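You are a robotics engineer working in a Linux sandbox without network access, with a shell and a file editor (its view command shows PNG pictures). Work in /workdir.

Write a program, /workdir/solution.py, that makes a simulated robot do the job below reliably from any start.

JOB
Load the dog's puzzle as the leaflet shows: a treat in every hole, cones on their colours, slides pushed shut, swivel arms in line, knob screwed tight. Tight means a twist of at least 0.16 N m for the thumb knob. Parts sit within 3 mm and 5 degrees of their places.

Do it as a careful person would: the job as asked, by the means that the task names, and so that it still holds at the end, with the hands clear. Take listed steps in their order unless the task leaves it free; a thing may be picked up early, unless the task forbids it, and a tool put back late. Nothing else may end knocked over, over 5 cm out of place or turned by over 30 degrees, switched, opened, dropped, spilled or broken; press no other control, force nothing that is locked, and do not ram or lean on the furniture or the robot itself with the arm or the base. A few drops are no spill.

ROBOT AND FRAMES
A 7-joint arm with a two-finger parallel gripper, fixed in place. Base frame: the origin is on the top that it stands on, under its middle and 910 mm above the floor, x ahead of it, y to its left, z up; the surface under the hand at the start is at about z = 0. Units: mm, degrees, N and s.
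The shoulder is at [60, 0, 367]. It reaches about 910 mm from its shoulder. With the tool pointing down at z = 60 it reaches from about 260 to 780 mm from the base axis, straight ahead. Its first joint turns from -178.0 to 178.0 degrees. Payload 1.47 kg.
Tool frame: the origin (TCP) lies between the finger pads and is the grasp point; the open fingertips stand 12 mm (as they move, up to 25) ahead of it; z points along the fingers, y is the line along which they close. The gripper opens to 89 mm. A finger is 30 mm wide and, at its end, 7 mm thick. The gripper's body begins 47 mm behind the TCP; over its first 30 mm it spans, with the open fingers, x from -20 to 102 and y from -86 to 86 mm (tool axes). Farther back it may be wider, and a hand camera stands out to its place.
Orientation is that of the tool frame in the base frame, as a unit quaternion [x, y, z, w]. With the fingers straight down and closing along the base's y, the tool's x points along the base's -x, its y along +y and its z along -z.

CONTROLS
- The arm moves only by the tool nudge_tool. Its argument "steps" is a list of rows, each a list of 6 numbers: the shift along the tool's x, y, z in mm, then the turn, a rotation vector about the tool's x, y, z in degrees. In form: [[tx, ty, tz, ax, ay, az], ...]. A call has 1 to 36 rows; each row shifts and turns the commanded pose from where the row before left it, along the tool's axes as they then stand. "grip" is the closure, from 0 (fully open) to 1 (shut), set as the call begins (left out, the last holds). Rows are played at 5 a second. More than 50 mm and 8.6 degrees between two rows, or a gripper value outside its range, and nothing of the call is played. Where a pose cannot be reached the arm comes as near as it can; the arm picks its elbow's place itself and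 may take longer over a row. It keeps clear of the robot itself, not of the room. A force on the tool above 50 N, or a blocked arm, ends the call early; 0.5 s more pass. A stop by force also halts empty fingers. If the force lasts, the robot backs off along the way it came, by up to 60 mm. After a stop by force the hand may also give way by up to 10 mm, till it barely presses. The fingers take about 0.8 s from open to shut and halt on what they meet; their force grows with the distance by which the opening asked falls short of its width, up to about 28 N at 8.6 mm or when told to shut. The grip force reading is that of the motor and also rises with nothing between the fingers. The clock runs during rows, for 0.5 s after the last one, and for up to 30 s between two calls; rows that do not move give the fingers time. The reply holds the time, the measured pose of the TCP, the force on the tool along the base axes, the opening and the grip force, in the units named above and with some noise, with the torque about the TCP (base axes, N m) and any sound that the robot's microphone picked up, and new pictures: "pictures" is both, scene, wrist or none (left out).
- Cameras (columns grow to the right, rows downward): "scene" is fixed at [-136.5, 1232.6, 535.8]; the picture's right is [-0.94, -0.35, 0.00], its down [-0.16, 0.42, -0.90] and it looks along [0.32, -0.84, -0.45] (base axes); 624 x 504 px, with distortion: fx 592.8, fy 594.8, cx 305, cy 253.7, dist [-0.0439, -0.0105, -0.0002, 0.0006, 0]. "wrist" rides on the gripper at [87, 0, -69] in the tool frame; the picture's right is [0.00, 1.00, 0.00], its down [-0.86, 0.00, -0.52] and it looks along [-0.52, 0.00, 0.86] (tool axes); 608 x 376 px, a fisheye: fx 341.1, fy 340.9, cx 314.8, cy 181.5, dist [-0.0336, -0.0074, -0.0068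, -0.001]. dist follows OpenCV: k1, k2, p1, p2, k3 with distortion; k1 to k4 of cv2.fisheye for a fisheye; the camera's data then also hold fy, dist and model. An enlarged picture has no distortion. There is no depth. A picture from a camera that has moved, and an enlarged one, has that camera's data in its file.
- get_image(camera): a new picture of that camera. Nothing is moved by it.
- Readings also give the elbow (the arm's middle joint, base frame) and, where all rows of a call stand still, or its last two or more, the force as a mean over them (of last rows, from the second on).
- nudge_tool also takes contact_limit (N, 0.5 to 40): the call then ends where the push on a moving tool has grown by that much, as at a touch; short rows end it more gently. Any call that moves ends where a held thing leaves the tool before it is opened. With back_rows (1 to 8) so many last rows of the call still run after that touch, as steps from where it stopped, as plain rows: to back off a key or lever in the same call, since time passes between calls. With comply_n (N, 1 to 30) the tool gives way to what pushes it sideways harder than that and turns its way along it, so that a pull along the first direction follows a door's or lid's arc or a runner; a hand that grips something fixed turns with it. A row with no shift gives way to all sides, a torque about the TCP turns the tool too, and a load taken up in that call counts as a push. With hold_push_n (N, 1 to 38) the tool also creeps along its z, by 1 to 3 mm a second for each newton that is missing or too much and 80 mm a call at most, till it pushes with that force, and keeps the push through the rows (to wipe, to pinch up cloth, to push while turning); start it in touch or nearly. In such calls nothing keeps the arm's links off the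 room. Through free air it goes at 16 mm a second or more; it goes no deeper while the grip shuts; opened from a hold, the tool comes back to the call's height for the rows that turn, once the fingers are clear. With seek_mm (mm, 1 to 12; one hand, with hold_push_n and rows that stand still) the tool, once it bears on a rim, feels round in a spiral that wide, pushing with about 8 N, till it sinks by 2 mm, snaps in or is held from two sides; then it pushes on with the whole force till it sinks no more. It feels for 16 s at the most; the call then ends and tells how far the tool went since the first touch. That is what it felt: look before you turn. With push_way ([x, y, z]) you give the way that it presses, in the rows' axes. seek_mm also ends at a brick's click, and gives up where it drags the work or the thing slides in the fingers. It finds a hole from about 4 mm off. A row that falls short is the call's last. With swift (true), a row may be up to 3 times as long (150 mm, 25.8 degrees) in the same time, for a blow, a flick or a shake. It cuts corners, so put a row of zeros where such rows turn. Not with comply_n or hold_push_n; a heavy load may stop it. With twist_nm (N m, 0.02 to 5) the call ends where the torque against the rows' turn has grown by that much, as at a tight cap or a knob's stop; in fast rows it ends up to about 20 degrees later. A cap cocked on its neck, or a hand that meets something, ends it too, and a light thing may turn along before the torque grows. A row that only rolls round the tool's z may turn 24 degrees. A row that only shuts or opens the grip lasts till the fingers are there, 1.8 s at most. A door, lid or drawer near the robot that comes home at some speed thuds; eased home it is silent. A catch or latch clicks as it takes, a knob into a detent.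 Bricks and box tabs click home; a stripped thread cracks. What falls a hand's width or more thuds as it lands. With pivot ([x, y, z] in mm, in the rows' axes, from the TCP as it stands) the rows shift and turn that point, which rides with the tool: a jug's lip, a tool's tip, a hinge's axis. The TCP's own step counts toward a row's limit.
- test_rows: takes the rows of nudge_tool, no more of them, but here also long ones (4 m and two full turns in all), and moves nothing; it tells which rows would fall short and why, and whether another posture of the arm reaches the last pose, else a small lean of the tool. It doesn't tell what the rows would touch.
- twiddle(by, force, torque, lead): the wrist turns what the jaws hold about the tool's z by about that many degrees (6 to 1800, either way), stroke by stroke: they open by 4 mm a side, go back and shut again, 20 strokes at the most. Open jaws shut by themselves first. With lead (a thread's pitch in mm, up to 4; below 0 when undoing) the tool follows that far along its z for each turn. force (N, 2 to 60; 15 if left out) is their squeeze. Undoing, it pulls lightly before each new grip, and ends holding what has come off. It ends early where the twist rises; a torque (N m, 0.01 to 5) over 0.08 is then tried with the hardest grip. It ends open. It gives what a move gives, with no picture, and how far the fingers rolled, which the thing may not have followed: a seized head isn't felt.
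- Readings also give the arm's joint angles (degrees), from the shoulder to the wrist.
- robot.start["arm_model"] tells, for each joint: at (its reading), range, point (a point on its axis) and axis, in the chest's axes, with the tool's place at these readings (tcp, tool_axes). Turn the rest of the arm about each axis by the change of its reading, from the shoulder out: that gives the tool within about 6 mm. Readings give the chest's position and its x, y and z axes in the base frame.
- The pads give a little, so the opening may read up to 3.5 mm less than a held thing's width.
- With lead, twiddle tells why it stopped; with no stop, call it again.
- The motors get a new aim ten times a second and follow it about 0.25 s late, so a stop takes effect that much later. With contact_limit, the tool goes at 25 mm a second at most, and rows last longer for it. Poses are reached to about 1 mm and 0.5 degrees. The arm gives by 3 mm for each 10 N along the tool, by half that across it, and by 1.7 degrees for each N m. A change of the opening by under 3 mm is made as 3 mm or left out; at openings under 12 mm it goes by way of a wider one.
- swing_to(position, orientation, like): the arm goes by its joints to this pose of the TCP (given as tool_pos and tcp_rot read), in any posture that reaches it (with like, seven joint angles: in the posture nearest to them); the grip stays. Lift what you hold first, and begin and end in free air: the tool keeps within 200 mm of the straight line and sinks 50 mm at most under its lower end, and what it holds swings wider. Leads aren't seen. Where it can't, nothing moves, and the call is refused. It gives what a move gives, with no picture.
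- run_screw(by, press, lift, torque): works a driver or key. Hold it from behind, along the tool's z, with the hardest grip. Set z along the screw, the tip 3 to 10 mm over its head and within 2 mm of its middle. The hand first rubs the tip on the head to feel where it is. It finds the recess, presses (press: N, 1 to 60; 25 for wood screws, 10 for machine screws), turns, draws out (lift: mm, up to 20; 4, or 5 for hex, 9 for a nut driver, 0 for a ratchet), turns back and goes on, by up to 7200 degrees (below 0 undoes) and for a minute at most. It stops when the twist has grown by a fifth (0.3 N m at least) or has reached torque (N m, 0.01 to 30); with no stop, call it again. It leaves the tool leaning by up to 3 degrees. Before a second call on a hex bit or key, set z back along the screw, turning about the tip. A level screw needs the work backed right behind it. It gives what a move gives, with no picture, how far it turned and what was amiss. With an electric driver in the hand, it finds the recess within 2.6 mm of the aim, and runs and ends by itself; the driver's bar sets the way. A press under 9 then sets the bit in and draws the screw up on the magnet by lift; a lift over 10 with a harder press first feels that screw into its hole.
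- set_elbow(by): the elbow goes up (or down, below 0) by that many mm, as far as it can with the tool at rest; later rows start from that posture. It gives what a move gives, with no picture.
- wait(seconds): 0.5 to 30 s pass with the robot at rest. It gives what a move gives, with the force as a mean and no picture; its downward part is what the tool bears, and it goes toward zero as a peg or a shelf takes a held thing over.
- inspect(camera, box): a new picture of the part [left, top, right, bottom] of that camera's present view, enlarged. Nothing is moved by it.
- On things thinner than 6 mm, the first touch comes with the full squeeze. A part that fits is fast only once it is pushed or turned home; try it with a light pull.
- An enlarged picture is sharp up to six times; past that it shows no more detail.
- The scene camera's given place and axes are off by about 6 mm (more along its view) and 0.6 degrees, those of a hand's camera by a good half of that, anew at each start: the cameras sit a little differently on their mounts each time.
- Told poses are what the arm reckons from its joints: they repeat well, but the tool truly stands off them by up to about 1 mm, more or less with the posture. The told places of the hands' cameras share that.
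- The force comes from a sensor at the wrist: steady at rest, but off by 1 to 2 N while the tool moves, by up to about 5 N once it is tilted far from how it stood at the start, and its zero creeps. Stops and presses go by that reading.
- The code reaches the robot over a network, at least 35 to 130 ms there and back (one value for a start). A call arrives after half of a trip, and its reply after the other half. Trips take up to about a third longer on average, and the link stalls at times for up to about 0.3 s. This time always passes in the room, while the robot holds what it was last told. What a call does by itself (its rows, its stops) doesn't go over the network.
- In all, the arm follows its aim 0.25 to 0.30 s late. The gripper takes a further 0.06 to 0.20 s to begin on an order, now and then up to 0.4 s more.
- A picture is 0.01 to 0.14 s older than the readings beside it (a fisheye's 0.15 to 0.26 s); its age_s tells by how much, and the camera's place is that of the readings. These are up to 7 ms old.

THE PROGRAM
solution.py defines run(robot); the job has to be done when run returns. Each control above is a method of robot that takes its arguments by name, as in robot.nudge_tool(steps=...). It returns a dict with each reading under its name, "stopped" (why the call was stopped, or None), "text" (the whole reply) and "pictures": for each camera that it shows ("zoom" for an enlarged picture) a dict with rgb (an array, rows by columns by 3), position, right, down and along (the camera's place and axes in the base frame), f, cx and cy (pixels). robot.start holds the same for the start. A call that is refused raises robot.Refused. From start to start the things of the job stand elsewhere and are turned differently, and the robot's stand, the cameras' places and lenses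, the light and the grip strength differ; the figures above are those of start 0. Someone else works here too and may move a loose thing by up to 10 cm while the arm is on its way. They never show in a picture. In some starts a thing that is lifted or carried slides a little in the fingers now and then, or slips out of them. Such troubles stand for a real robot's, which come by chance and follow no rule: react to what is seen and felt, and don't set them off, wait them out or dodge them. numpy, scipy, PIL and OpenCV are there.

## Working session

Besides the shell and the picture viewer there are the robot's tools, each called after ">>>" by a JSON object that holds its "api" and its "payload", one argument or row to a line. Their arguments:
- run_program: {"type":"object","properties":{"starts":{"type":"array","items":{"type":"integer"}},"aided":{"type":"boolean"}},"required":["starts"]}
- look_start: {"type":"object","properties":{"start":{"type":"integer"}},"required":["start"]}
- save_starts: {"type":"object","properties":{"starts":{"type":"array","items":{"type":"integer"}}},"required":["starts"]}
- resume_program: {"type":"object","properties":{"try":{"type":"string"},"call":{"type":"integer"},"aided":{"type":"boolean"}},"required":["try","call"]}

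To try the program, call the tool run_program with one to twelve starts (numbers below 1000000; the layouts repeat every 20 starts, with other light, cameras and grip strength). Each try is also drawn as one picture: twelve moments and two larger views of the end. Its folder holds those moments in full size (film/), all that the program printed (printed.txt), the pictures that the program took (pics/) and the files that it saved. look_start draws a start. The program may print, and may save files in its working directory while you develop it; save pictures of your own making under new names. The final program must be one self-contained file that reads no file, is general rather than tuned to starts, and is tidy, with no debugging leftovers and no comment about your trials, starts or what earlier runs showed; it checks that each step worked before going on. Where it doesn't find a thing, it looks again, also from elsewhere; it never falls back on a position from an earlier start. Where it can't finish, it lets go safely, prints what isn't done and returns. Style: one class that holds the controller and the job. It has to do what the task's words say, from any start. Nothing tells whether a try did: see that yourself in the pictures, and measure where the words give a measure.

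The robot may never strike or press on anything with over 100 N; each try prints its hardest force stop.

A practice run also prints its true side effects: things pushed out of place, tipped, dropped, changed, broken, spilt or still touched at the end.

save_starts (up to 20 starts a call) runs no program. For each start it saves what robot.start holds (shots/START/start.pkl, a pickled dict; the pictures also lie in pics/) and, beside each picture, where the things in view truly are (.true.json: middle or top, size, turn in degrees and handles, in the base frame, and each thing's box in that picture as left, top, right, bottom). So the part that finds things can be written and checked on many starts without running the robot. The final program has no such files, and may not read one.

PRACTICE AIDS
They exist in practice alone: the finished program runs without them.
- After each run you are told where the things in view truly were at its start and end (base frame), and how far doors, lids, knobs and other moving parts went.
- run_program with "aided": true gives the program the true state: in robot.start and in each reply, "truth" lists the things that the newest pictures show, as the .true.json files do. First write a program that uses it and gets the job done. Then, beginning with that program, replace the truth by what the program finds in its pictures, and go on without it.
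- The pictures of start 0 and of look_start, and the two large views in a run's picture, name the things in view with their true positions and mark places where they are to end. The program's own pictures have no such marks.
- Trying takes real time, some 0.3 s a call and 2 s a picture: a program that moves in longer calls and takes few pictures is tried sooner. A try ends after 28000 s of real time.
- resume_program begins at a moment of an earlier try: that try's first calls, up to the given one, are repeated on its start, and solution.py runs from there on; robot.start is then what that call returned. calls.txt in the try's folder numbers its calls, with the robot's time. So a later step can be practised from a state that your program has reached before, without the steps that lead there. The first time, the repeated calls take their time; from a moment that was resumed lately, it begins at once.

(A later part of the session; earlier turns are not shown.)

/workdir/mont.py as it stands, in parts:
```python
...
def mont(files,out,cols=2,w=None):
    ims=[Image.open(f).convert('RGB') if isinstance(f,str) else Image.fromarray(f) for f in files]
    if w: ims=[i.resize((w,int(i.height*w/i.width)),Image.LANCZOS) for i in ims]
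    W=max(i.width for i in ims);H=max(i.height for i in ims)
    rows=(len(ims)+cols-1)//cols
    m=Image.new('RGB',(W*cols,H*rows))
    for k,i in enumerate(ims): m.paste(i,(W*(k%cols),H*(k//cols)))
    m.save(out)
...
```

```bash
cd /workdir; ls; cat lib.py
```

```text
e1.py
e2.py
e3.py
e4.py
e5.py
he6.pkl
kin.py
lib.py
m1.py
m2.py
m3.py
meas.py
mk.sh
mont.py
pics
runs
shots
solution.py
start0
vis.py
import numpy as np, pickle, time
from scipy.spatial.transform import Rotation as Rot
from PIL import Image
np.set_printoptions(precision=2,suppress=True,linewidth=160)
JP=np.array([[60,0,367],[60,0,367],[60,0,660],[112.5,0,660],[35,0,1002.5],[35,0,1002.5],[-41,0,1099.5]],float)
JA=np.array([[0,0,1],[0,1,0],[0,0,1],[0,1,0],[0,0,1],[0,1,0],[0,0,1]],float)
TCP0=np.array([-41,0,1249.3]);R0=np.diag([-1.,-1,1])
LO=np.array([-175,-116,-175,-3,-175,-95,-175.]);HI=np.array([175,118,175,181,175,178,175.])
def fk(q):
    q=np.atleast_2d(q);n=len(q);R=np.tile(np.eye(3),(n,1,1));t=np.zeros((n,3));P=[];A=[]
    for j in range(7):
        p=R@JP[j]+t;P.append(p);A.append(R@JA[j])
        R=R@Rot.from_rotvec(np.radians(q[:,j:j+1])*JA[j]).as_matrix();t=p-R@JP[j]
    return R@TCP0+t,R@R0,np.stack(P,1),np.stack(A,1)
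def ik(p,R,q0=None,it=60):
    p=np.atleast_2d(p);R=R.reshape(-1,3,3);n=len(p)
    az=np.degrees(np.arctan2(p[:,1],p[:,0]-60))
    if q0 is None:
        q=np.tile([0,10,0,120,0,50,0.],(n,1));q[:,0]=az
        Rn=fk(q)[1];d=np.einsum('nji,njk->nik',Rn,R);q[:,6]=np.degrees(np.arctan2(d[:,1,0]-d[:,0,1],d[:,0,0]+d[:,1,1]))
    else: q=np.tile(q0,(n,1)).astype(float)
    w=np.array([1,1,.15,1,1,1,1.])
    for k in range(it):
        pp,RR,P,A=fk(q)
        e=np.c_[p-pp,200*Rot.from_matrix(R@RR.transpose(0,2,1)).as_rotvec()]
        J=np.concatenate([np.cross(A,pp[:,None]-P),200*A],2).transpose(0,2,1)*w
        dq=w*(J.transpose(0,2,1)@np.linalg.solve(J@J.transpose(0,2,1)+100*np.eye(6),e[...,None]))[...,0]
        dq=np.degrees(dq);dq/=np.maximum(1,abs(dq).max(1,keepdims=True)/20)
        q=np.clip(q+dq,LO+2,HI-2)
    return q,np.linalg.norm(e,axis=1)
def down(yaw,tilt=0,roll=0):
    "tool x along heading yaw; tilt>0: fingers point toward tool x"
    return Rot.from_euler('z',yaw,degrees=True).as_matrix()@np.diag([1.,-1,-1])@Rot.from_euler('YX',[tilt,roll],degrees=True).as_matrix()
class D:
    def __init__(s,robot): s.r=robot;s.last=robot.start;s.shots=[]
    def pose(s): return np.array(s.last['tool_pos']),Rot.from_quat(s.last['tcp_rot']).as_matrix()
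    def rows(s,p,R,mm=45,deg=8):
        p0,R0=s.pose();rv=Rot.from_matrix(R0.T@R).as_rotvec()
        n=max(1,int(np.ceil(max(np.linalg.norm(p-p0)/mm,np.degrees(np.linalg.norm(rv))/deg))))
        return [[float(x) for x in [*((R0@Rot.from_rotvec(rv*i/n).as_matrix()).T@(p-p0)/n),*np.degrees(rv/n)]] for i in range(n)]
    def go(s,p,R,mm=45,deg=8,**k):
        s.last=s.r.nudge_tool(steps=s.rows(np.array(p,float),R,mm,deg),**k);return s.last
    def swing(s,p,R):
        q,e=ik(np.array(p,float),R)
        s.last=s.r.swing_to(position=[float(x) for x in p],orientation=list(Rot.from_matrix(R).as_quat()),like=[float(x) for x in q[0]]);s.q=q[0];return s.last
    def grip(s,g): s.last=s.r.nudge_tool(steps=[[0]*6],grip=g);return s.last
    def shot(s,box=None,cam='wrist',tag=None):
        r=s.r.inspect(camera=cam,box=box) if box else s.r.get_image(camera=cam)
        p=dict(r['pictures']['zoom' if box else cam]);p['tool']=s.pose();p['tag']=tag;p['truth']=r.get('truth');p['q']=s.last['joint angles'];p['w']=s.last['gripper_width'];s.shots.append(p);return p
    def save(s,n='shots.pkl'): pickle.dump(s.shots,open(n,'wb'))
CAMP=np.array([87,0,-69.]);CAMA=np.array([-0.5177,0,0.8555])
def lookpose(X,dist,yaw,tilt,up=8):
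    R=down(yaw,tilt);a=Rot.from_euler('y',up,degrees=True).apply(CAMA)
    return np.array(X,float)-R@(CAMP+dist*a),R
def zoomat(d,X,rad,tag=None):
    p,R=d.pose();w=d.r.start['pictures']['wrist']
    c=R.T@(np.array(X,float)-p)-CAMP;r_=np.array([0,1,0.]);c=np.array([c@r_,c@np.cross(CAMA,r_),c@CAMA])
    th=np.arctan2(np.hypot(*c[:2]),c[2]);uv=np.array([w['cx'],w['cy']])+w['f']*th*(1-.034*th*th)*c[:2]/np.hypot(*c[:2]);h=w['f']*rad/np.linalg.norm(c)
    H,W=w['rgb'].shape[:2]
    return d.shot([int(max(0,uv[0]-h)),int(max(0,uv[1]-h)),int(min(W,uv[0]+h)),int(min(H,uv[1]+h))],tag=tag)
```

```bash
cd /workdir; cat vis.py; cat meas.py; cat mont.py; cat e5.py; ls runs runs/009_start6
```

```text
import numpy as np, cv2, pickle, glob, json
from mont import mont
def project(p,X):
    c=(X-p['position'])@np.c_[p['right'],p['down'],p['along']]
    if p.get('model')=='fisheye':
        r=np.hypot(c[...,0],c[...,1])+1e-9;th=np.arctan2(r,c[...,2]);k=p['dist'];t2=np.minimum(th,1.15)**2
        s=th*(1+t2*(k[0]+t2*(k[1]+t2*(k[2]+t2*k[3]))))/r
        return np.stack([p['cx']+p['f']*s*c[...,0],p['cy']+p['fy']*s*c[...,1]],-1)
    return np.stack([p['cx']+p['f']*c[...,0]/c[...,2],p['cy']+p['f']*c[...,1]/c[...,2]],-1)
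def fmask():
    m=np.ones((376,608),np.uint8)
    cv2.fillPoly(m,[np.array([[60,376],[115,322],[145,310],[180,235],[208,235],[222,295],[212,345],[185,376]]),np.array([[590,376],[535,322],[505,310],[472,235],[442,235],[428,295],[438,345],[465,376]])],0)
    return m
def survey(i): return pickle.load(open(glob.glob(f'/workdir/runs/00[56]_start{i}/shots.pkl')[0],'rb'))
def ortho(S,x0=-250,x1=850,y0=-650,y1=900,res=1.6,z=10):
    xs=np.arange(x1,x0,-res);ys=np.arange(y1,y0,-res)
    X=np.stack([*np.meshgrid(xs,ys,indexing='ij'),np.full((len(xs),len(ys)),z)],-1)
    out=np.zeros(X.shape,np.uint8);best=np.full(X.shape[:2],1e9)
    for p in S:
        uv=project(p,X).astype(np.float32)
        ok=cv2.remap(fmask(),uv,None,cv2.INTER_NEAREST)>0
        d=np.hypot(X[...,0]-p['position'][0],X[...,1]-p['position'][1]);d[~ok]=1e10
        im=cv2.remap(p['rgb'],uv,None,cv2.INTER_LINEAR);m=d<best;out[m]=im[m];best[m]=d[m]
    return out
if __name__=='__main__':
    for g in range(5):
        ims=[]
        for i in range(4*g,4*g+4):
            o=(255*(ortho(survey(i))/255.)**.7).astype(np.uint8);cv2.putText(o,str(i),(10,40),0,1.2,(255,255,0),2);ims.append(o)
        mont(ims,f'pics/o{g}.png',2)
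import numpy as np, cv2, pickle
from scipy.spatial.transform import Rotation as Rot
from scipy.optimize import least_squares
from mont import mont
np.set_printoptions(precision=2,suppress=True,linewidth=170)
def cam(s,he):
    p,R=s['tool'];A=np.c_[s['right'],s['down'],s['along']]
    return s['position']+R@he[:3],R@Rot.from_rotvec(np.radians(he[3:])).as_matrix()@R.T@A
def proj(s,he,X):
    c,A=cam(s,he);x=(X-c)@A;return np.c_[s['cx']+s['f']*x[:,0]/x[:,2],s['cy']+s['f']*x[:,1]/x[:,2]]
def ray(s,he,uv):
    c,A=cam(s,he);d=A@np.array([(uv[0]-s['cx'])/s['f'],(uv[1]-s['cy'])/s['f'],1]);return c,d/np.linalg.norm(d)
def circ(c,r,z,n=40):
    a=np.arange(n)*2*np.pi/n;return np.c_[c[0]+r*np.cos(a),c[1]+r*np.sin(a),np.full(n,z)],np.c_[-np.sin(a),np.cos(a),0*a]
def seg(a,b,n=12):
    a,b=np.array(a,float),np.array(b,float);t=np.linspace(.1,.9,n)[:,None];return a+t*(b-a),np.tile((b-a)/np.linalg.norm(b-a),(n,1))
def rect(c,w,h,z,n=12):
    P=[(c[0]+i*w/2,c[1]+j*h/2,z) for i,j in[(-1,-1),(1,-1),(1,1),(-1,1)]];return cat([seg(P[i],P[(i+1)%4],n) for i in range(4)])
def cat(L): return np.vstack([l[0] for l in L]),np.vstack([l[1] for l in L])
def edges(s,uv,n,rng):
    if 'sm' not in s: s['sm']=cv2.GaussianBlur(np.sqrt(s['rgb'].astype(np.float32)),(0,0),1)
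    t=np.arange(-rng-1,rng+1.01,.5);P=(uv[:,None]+t[None,:,None]*n[:,None]).astype(np.float32)
    v=cv2.remap(s['sm'],P,None,cv2.INTER_CUBIC,borderMode=cv2.BORDER_REPLICATE);g=np.linalg.norm(v[:,2:]-v[:,:-2],axis=2);t=t[1:-1]
    k=np.clip(np.argmax(g*np.exp(-(t/rng)**2),1),1,len(t)-2);i=np.arange(len(k));a,b,c=g[i,k-1],g[i,k],g[i,k+1]
    off=t[k]+.25*np.clip((a-c)/np.minimum(a-2*b+c,-1e-6),-2,2)
    return uv+off[:,None]*n,(b>.08)&(uv>3).all(1)&(uv[:,0]<s['rgb'].shape[1]-4)&(uv[:,1]<s['rgb'].shape[0]-4)
def fit(S,model,g,he,freehe=False,rngs=(4,2,1,.7,.5),out=None,fix=()):
    keys=[k for k in g if k not in fix];g=dict(g)
    def world(g,s):
        R=Rot.from_euler('ZYX',[g['yaw'],g.get('ry',0),g.get('rx',0)],degrees=True).as_matrix();o=np.array([g['x'],g['y'],g.get('z',0)])
        X,T=model(g,R.T@(s['position']-o));return X@R.T+o,T@R.T
    for rng in rngs:
        E=[]
        for s in S:
            X,T=world(g,s);uv=proj(s,he,X);t=proj(s,he,X+.1*T)-uv;n=np.c_[t[:,1],-t[:,0]]/np.linalg.norm(t,axis=1)[:,None]
            sc=s['f']/np.linalg.norm(X.mean(0)-s['position']);E.append((*edges(s,uv,n,max(2,rng*sc)),n,sc))
        def res(v):
            gg={**g,**dict(zip(keys,v))};h=v[-6:] if freehe else he
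            return np.concatenate([(((proj(s,h,world(gg,s)[0])-e)*n).sum(1)*ok)/sc for s,(e,ok,n,sc) in zip(S,E)])
        r=least_squares(res,[g[k] for k in keys]+(list(he) if freehe else []),loss='cauchy',f_scale=rng/3,diff_step=None,max_nfev=15)
        g.update(zip(keys,r.x));he=r.x[-6:] if freehe else he
    print({k:round(float(v),2) for k,v in g.items()},he,'med',np.median(abs(r.fun[r.fun!=0])).round(3))
    if out:
        ims=[]
        for s in S:
            im=(255*(s['rgb']/255.)**.7).astype(np.uint8)
            for u in proj(s,he,world(g,s)[0]): cv2.circle(im,(int(u[0]*8),int(u[1]*8)),10,(0,255,0),-1,cv2.LINE_AA,3)
            ims.append(im)
        mont(ims,out,3,450)
    return g,he
def ortho(s,he,o,R,w,h,z,res):
    u,v=np.meshgrid(np.arange(-w/2,w/2,res),np.arange(h/2,-h/2,-res));X=np.c_[u.ravel(),v.ravel(),np.full(u.size,z)]@R.T+o
    return cv2.remap(s['rgb'],proj(s,he,X).reshape(*u.shape,2).astype(np.float32),None,cv2.INTER_LINEAR)
import sys
from PIL import Image
def mont(files,out,cols=2,w=None):
    ims=[Image.open(f).convert('RGB') if isinstance(f,str) else Image.fromarray(f) for f in files]
    if w: ims=[i.resize((w,int(i.height*w/i.width)),Image.LANCZOS) for i in ims]
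    W=max(i.width for i in ims);H=max(i.height for i in ims)
    rows=(len(ims)+cols-1)//cols
    m=Image.new('RGB',(W*cols,H*rows))
    for k,i in enumerate(ims): m.paste(i,(W*(k%cols),H*(k//cols)))
    m.save(out)
if __name__=='__main__':
    mont(sys.argv[3:],sys.argv[1],int(sys.argv[2]))
def tip(w): return 25.2-57.4+np.sqrt(57.4**2-((w-17)/2)**2)
def run(robot):
    d=D(robot);log=open('log.txt','w')
    def show(n,p=None): print(n,d.last['t'],d.last['tool_pos'],'' if p is None else (d.pose()[0]-p).round(1),'F',d.last['ft_force'],'T',d.last['wrist_torque'],'w',d.last['gripper_width'],d.last['grasp_force'],(d.last['stopped'] or '')[:150],[l for l in d.last['text'].split('\n') if 'sound' in l or 'hear' in l],file=log,flush=True)
    C={}
    def swing(p,R): d.swing(p,R);C['p'],C['R']=np.array(p,float),R
    def rows(p,R,mm):
        p0,R0=C['p'],C['R'];rv=Rot.from_matrix(R0.T@R).as_rotvec()
        n=max(1,int(np.ceil(max(np.linalg.norm(p-p0)/mm,np.degrees(np.linalg.norm(rv))/8))))
        return [[float(x) for x in [*((R0@Rot.from_rotvec(rv*i/n).as_matrix()).T@(p-p0)/n),*np.degrees(rv/n)]] for i in range(n)]
    def go(p,R=None,mm=40,**k):
        p=np.array(p,float);R=C['R'] if R is None else R
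        d.last=robot.nudge_tool(steps=rows(p,R,mm),**k);C['p'],C['R']=p,R
        if d.last['stopped']: C['p']=d.pose()[0]
        show('  go',p)
    def grip(w): d.grip(max(0,min(1,1-w/88.7)));show('  grip')
    def B(x,y,z): return np.array([313.17,128.34,0])+Rot.from_euler('z',-88.64,degrees=True).apply([x,y,z])
    Z=np.array([0,0,1.]);Y=-88.64
    p,R=d.pose();d.go(p+[0,0,300-p[2]],R)
    swing([100,600,200],down(70))
    for yaw,w in [(70,88),(160,88),(160,50),(160,28)]:
        swing([100,600,200],down(yaw));grip(w);d.shot([60,20,360,320],cam='scene',tag='hand')
    def pick(p,yaw,w,tipz,R=None,to=0):
        R=down(yaw) if R is None else R;p=np.array([p[0],p[1],tipz])-R[:,2]*tip(w)
        (swing([p[0],p[1],170],R) if p[0]>210 or p[0]<190 else (swing([300,-150,170],R),go([p[0],p[1],170])));grip(w+14);go(p+20*Z);go(p,mm=5,contact_limit=5);grip(to);go([p[0],p[1],170]);d.shot([200,170,430,376],tag='held')
    def put(p,yaw,w,tipz,over=0):
        R=down(yaw);p=np.array([p[0],p[1],tipz+tip(w)])
        swing([p[0],p[1],170],R);go(p+15*Z);d.shot([200,170,430,376],tag='over');go(p-over*Z,mm=3,contact_limit=5)
    def leave(w): grip(w+8);go([*C['p'][:2],170]);d.shot([200,60,430,266],tag='left')
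    for src,z0,to,tz in [((42,601),0,21.5,10.5),((73.4,369.4),0,21,10.5),((77,303),0,20.5,10.5),((302,344),0,20,10.5),((474,354),0,19.5,10.5),((263,657),10,19,10.5),((236,369),0,18,10.5),((196,580),10,20,3),((454,292),0,21,3)]:
        show(f'TREAT {to}');yaw=np.degrees(np.arctan2(src[1],src[0]-60));R=down(yaw);p=np.array([*src,z0+tz+25.2])
        swing([*src,120],R);grip(32);go(p);grip(to);d.last=robot.wait(seconds=.5);show('  wait');go(p+50*Z);d.shot([240,190,390,340],tag='held');go(p);grip(32);go(p+80*Z)
    for k,(src,yaw) in enumerate([((399,-126.25),-15.4),((205,-108),-90)]):
        show('ARM');pick(src,yaw,46,16);put(B(0,40,0),Y,46,105+6);go(B(0,40,34+23*k+6+tip(46)-2),mm=4,contact_limit=6);leave(46)
    show('LID');Rl=Rot.from_euler('ZYX',[-96.62,8.69,-1.18],degrees=True).as_matrix();c=np.array([297.21,-265.14,21.38])-9*Rl[:,2]
    pick(c,0,46,c[2],R=Rl@np.diag([1.,-1,-1]));put(B(0,40,0),Y,46,105+3);go(B(0,40,80+3+tip(46)-2),mm=4,contact_limit=6);leave(46)
    show('KNOB');pick((114.63,-272.38),-80,29,9);put(B(0,40,0),Y+90,29,104.5+9,12);d.shot([200,170,430,376],tag='knob')
    d.save()
    for k in range(4):
        d.last=robot.twiddle(by=720,force=20,torque=0.25,lead=1.25);print(d.last['text'],file=log,flush=True)
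        d.shot([200,170,430,376],tag='knob');d.save()
        if 'twist' in d.last['text'].split('chest axes')[-1]: break
    C['p'],C['R']=d.pose();go(C['p']+80*Z);d.shot(tag='end');d.save()
runs:
002_start0
003_start0
004_start0
005_start0
005_start1
005_start2
005_start3
005_start4
005_start5
005_start6
005_start7
005_start8
005_start9
006_start10
006_start11
006_start12
006_start13
006_start14
006_start15
006_start16
006_start17
006_start18
006_start19
007_start6
008_start6
009_start6

runs/009_start6:
calls.txt
film
film.png
l2.txt
log.txt
pics
printed.txt
shots.pkl
solution.py
```

```bash
cd /workdir; grep -n -E "TREAT|ARM|LID|KNOB|force|above|blocked" runs/009_start6/log.txt | cut -c1-260 | head -50; python -c "
import pickle
from mont import mont
S=pickle.load(open('runs/009_start6/shots.pkl','rb'))
print([(s['tag'],s['rgb'].shape,round(s['w'],1)) for s in S])
mont([s['rgb'] for s in S if s['tag']=='hand'],'pics/a.png',2,600)
mont([s['rgb'] for s in S if s['tag']!='hand'],'pics/b.png',6,300)
"
```

```text
5:TREAT 21.5 14.3 [100.0, 599.6, 199.7]  F [0.4, 0.1, -0.1] T [-0.01, 0.06, 0.01] w 27.9 0.0  []
14:TREAT 21 25.6 [41.7, 600.9, 116.1]  F [0.6, 0.2, -0.1] T [-0.02, 0.09, 0.0] w 32.0 0.1  []
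23:TREAT 20.5 36.0 [73.3, 369.2, 115.9]  F [0.4, 0.1, 0.3] T [-0.01, 0.05, 0.01] w 32.4 0.0  []
32:TREAT 20 45.4 [77.1, 302.1, 115.4]  F [0.5, 0.2, 0.0] T [-0.04, 0.07, 0.0] w 32.0 0.0  []
41:TREAT 19.5 55.5 [302.1, 343.4, 115.6]  F [0.1, 0.0, -0.1] T [0.0, 0.01, 0.0] w 32.0 0.2  []
50:TREAT 19 67.0 [474.0, 353.9, 116.0]  F [0.3, 0.0, 0.1] T [0.0, 0.04, 0.0] w 32.0 0.1  []
52:  go 70.8 [261.3, 667.8, 99.6] [-1.7 10.8 53.9] F [-2.9, -10.4, -1.4] T [0.87, -0.26, 0.04] w 32.0 0.1 stopped in row 2: the force on the tool passed its limit at 63 N (the readings are from after the stop); the commanded pose is now the measured one []
56:  go 75.2 [270.9, 671.4, 87.2] [ 7.9 14.4 41.5] F [0.7, -1.5, -1.8] T [0.03, 0.11, 0.01] w 18.9 0.0 stopped in row 2: the force on the tool passed its limit at 52 N (the readings are from after the stop); the commanded pose is now the measured one []
59:TREAT 18 77.4 [260.0, 649.8, 120.0]  F [0.5, -0.1, 0.1] T [0.02, 0.08, 0.02] w 32.0 0.0  []
68:TREAT 20 87.6 [235.5, 368.5, 115.6]  F [0.5, 0.2, 0.1] T [-0.03, 0.08, 0.01] w 32.4 0.0  []
77:TREAT 21 98.2 [195.7, 580.1, 117.7]  F [0.5, 0.1, 0.0] T [-0.02, 0.06, 0.01] w 32.4 0.0  []
86:ARM 110.3 [454.1, 291.6, 108.9]  F [0.2, 0.3, -0.1] T [-0.04, 0.03, 0.0] w 31.6 0.2  []
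97:ARM 133.2 [352.5, 129.6, 170.7]  F [-0.1, 0.4, -0.4] T [-0.06, 0.0, 0.0] w 54.3 0.1  []
106:  go 149.5 [353.0, 129.3, 129.0] [-0.2  0.  44.7] F [0.3, 0.3, 0.0] T [-0.02, 0.02, 0.0] w 0.0 20.3 stopped in row 4: the force on the tool changed by as much as was asked; the commanded pose now lies on the row's line, as far along as the tool got []
109:LID 152.1 [352.8, 129.0, 170.1]  F [0.2, 0.3, 0.0] T [-0.05, 0.03, 0.01] w 54.0 0.1  []
120:KNOB 170.1 [353.5, 129.4, 170.3]  F [0.4, 0.3, 0.0] T [-0.04, 0.04, 0.0] w 54.3 0.0  []
127:  go 185.6 [352.9, 129.3, 137.0] [-0.3  0.  10.6] F [0.0, 0.1, -0.5] T [-0.02, 0.0, 0.01] w 29.2 28.3 stopped in row 7: the force on the tool changed by as much as was asked; the commanded pose now lies on the row's line, as far along as the tool got []
131:ft_force: [0.0, 0.5, -0.3]
132:mean force: [0.0, 0.53, -0.24]
135:grasp_force: 0.1
146:ft_force: [0.0, 0.8, -0.2]
147:mean force: [0.12, 0.78, -0.19]
150:grasp_force: 0.0
161:ft_force: [0.2, 0.7, -0.6]
162:mean force: [0.21, 0.75, -0.69]
165:grasp_force: 0.0
176:ft_force: [0.4, 0.9, -0.7]
177:mean force: [0.27, 0.94, -0.68]
180:grasp_force: 0.0
[('hand', (503, 624, 3), 88.8), ('hand', (503, 624, 3), 88.8), ('hand', (503, 624, 3), 50.1), ('hand', (503, 624, 3), 27.9), ('held', (608, 608, 3), 22.0), ('held', (608, 608, 3), 21.6), ('held', (608, 608, 3), 21.6), ('held', (608, 608, 3), 20.8), ('held', (608, 608, 3), 21.6), ('held', (608, 608, 3), 18.9), ('held', (608, 608, 3), 20.8), ('held', (608, 608, 3), 21.6), ('held', (608, 608, 3), 21.6), ('held', (608, 608, 3), 46.0), ('over', (608, 608, 3), 46.0), ('left', (608, 608, 3), 54.3), ('held', (608, 608, 3), 0.0), ('over', (608, 608, 3), 0.0), ('left', (608, 608, 3), 54.0), ('held', (608, 608, 3), 46.0), ('over', (608, 608, 3), 46.0), ('left', (608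, 608, 3), 54.3), ('held', (608, 608, 3), 29.6), ('over', (608, 608, 3), 29.6), ('knob', (608, 608, 3), 29.2), ('knob', (608, 608, 3), 43.9), ('knob', (608, 608, 3), 43.9), ('knob', (608, 608, 3), 43.9), ('knob', (608, 608, 3), 43.9), ('end', (376, 608, 3), 43.9)]
```

View /workdir/pics/a.png

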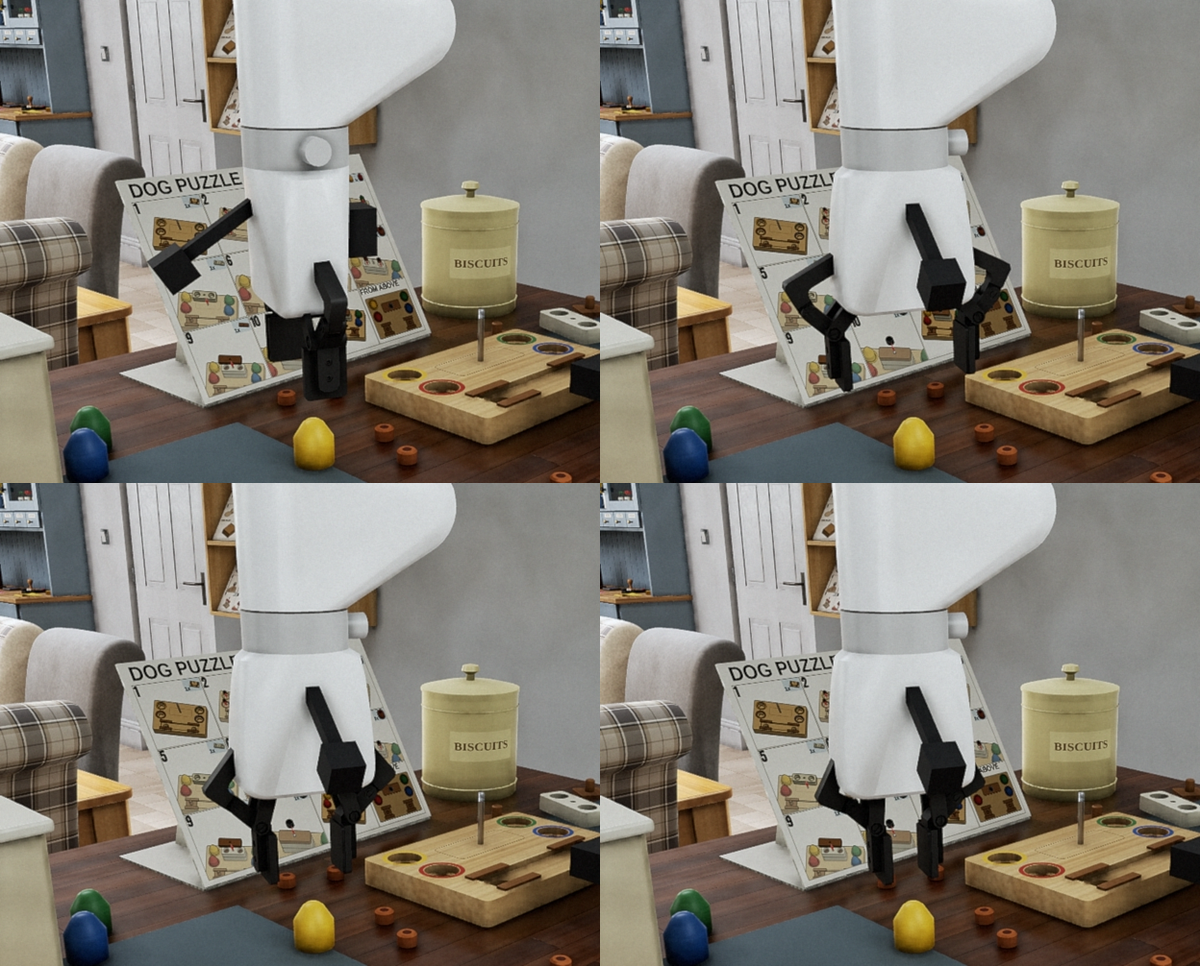

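View /workdir/pics/b.png

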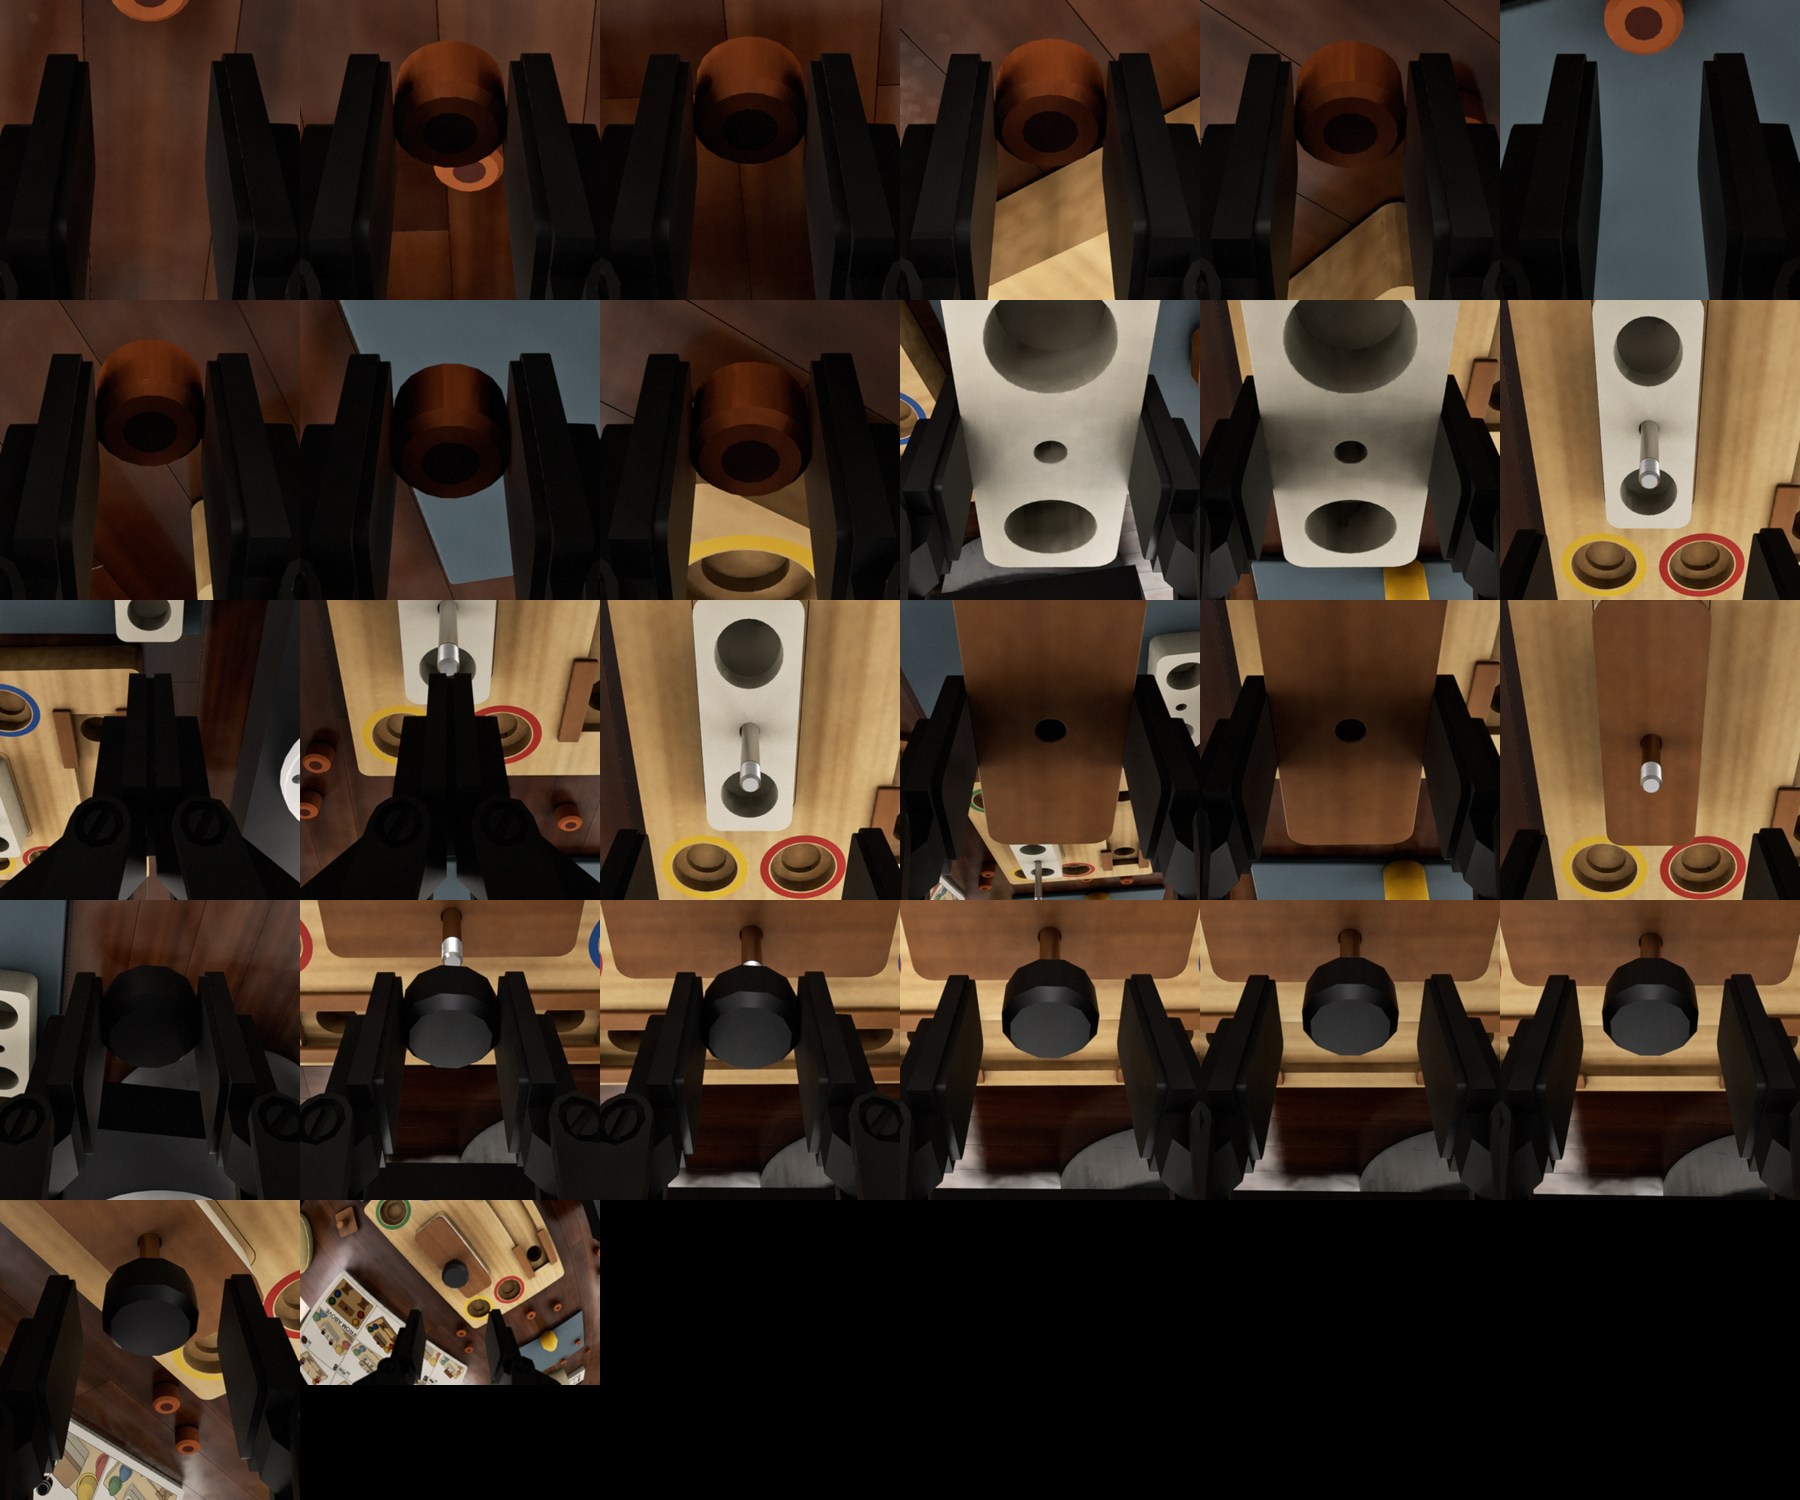

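```bash
cd /workdir; sed -n 120,195p runs/009_start6/log.txt | cut -c1-300 | grep -v -E "^(elbow|chest|joint|tcp_rot|ft_force|gripper_w|grasp_f)"; cat runs/009_start6/printed.txt | tail; ls runs/009_start6/film
```

```text
KNOB 170.1 [353.5, 129.4, 170.3]  F [0.4, 0.3, 0.0] T [-0.04, 0.04, 0.0] w 54.3 0.0  []
  grip 174.4 [114.2, -272.3, 169.9]  F [0.1, 0.0, -0.5] T [-0.01, 0.02, 0.0] w 43.6 0.1  []
  go 175.6 [114.6, -272.4, 53.6] [-0.  -0.  -0.3] F [0.3, 0.1, -0.4] T [-0.02, 0.04, 0.0] w 43.6 0.0  []
  go 177.0 [115.1, -273.3, 33.8] [ 0.5 -0.9 -0.1] F [0.1, 0.2, -0.3] T [-0.04, 0.02, 0.01] w 43.6 0.1  []
  grip 178.4 [114.7, -272.6, 33.6]  F [0.1, 0.6, 0.2] T [-0.06, 0.01, 0.0] w 29.6 27.5  []
  go 179.8 [114.8, -271.8, 170.0] [0.2 0.6 0. ] F [0.1, 0.5, -0.6] T [-0.1, 0.01, 0.0] w 29.6 28.1  []
  go 183.4 [353.2, 129.6, 153.4] [0.  0.3 0. ] F [-0.1, 0.5, -0.6] T [-0.09, -0.02, 0.01] w 29.6 27.9  []
  go 185.6 [352.9, 129.3, 137.0] [-0.3  0.  10.6] F [0.0, 0.1, -0.5] T [-0.02, 0.0, 0.01] w 29.2 28.3 stopped in row 7: the force on the tool changed by as much as was asked; the commanded pose now lies on the row's line, as far along as the tool got []
t: 236.3
tool_pos: [353.0, 128.6, 135.8]
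mean force: [0.0, 0.53, -0.24]
wrist_torque: [-0.08, -0.01, 0.0]
stops so far: 2, the hardest at 63 N
fingers rolled: 720.0
strokes: 6
t: 287.6
tool_pos: [353.2, 128.7, 134.5]
mean force: [0.12, 0.78, -0.19]
wrist_torque: [-0.14, -0.01, 0.0]
stops so far: 2, the hardest at 63 N
fingers rolled: 720.0
strokes: 6
t: 339.2
tool_pos: [353.0, 128.3, 132.0]
mean force: [0.21, 0.75, -0.69]
wrist_torque: [-0.11, 0.03, 0.0]
stops so far: 2, the hardest at 63 N
fingers rolled: 720.0
strokes: 6
t: 354.1
tool_pos: [352.6, 128.3, 131.5]
mean force: [0.27, 0.94, -0.68]
wrist_torque: [-0.14, 0.05, -0.01]
stops so far: 2, the hardest at 63 N
fingers rolled: 83.0
strokes: 3
stopped: the twist at the wrist rose to the torque asked for
  go 355.2 [352.4, 128.7, 211.4] [-0.2  0.4 -0.1] F [0.3, 1.1, -0.6] T [-0.16, 0.04, -0.01] w 43.9 0.1  []
00_0s.png
01_17s.png
02_33s.png
03_50s.png
04_67s.png
05_82s.png
06_101s.png
07_119s.png
08_141s.png
09_166s.png
10_236s.png
11_355s.png
```

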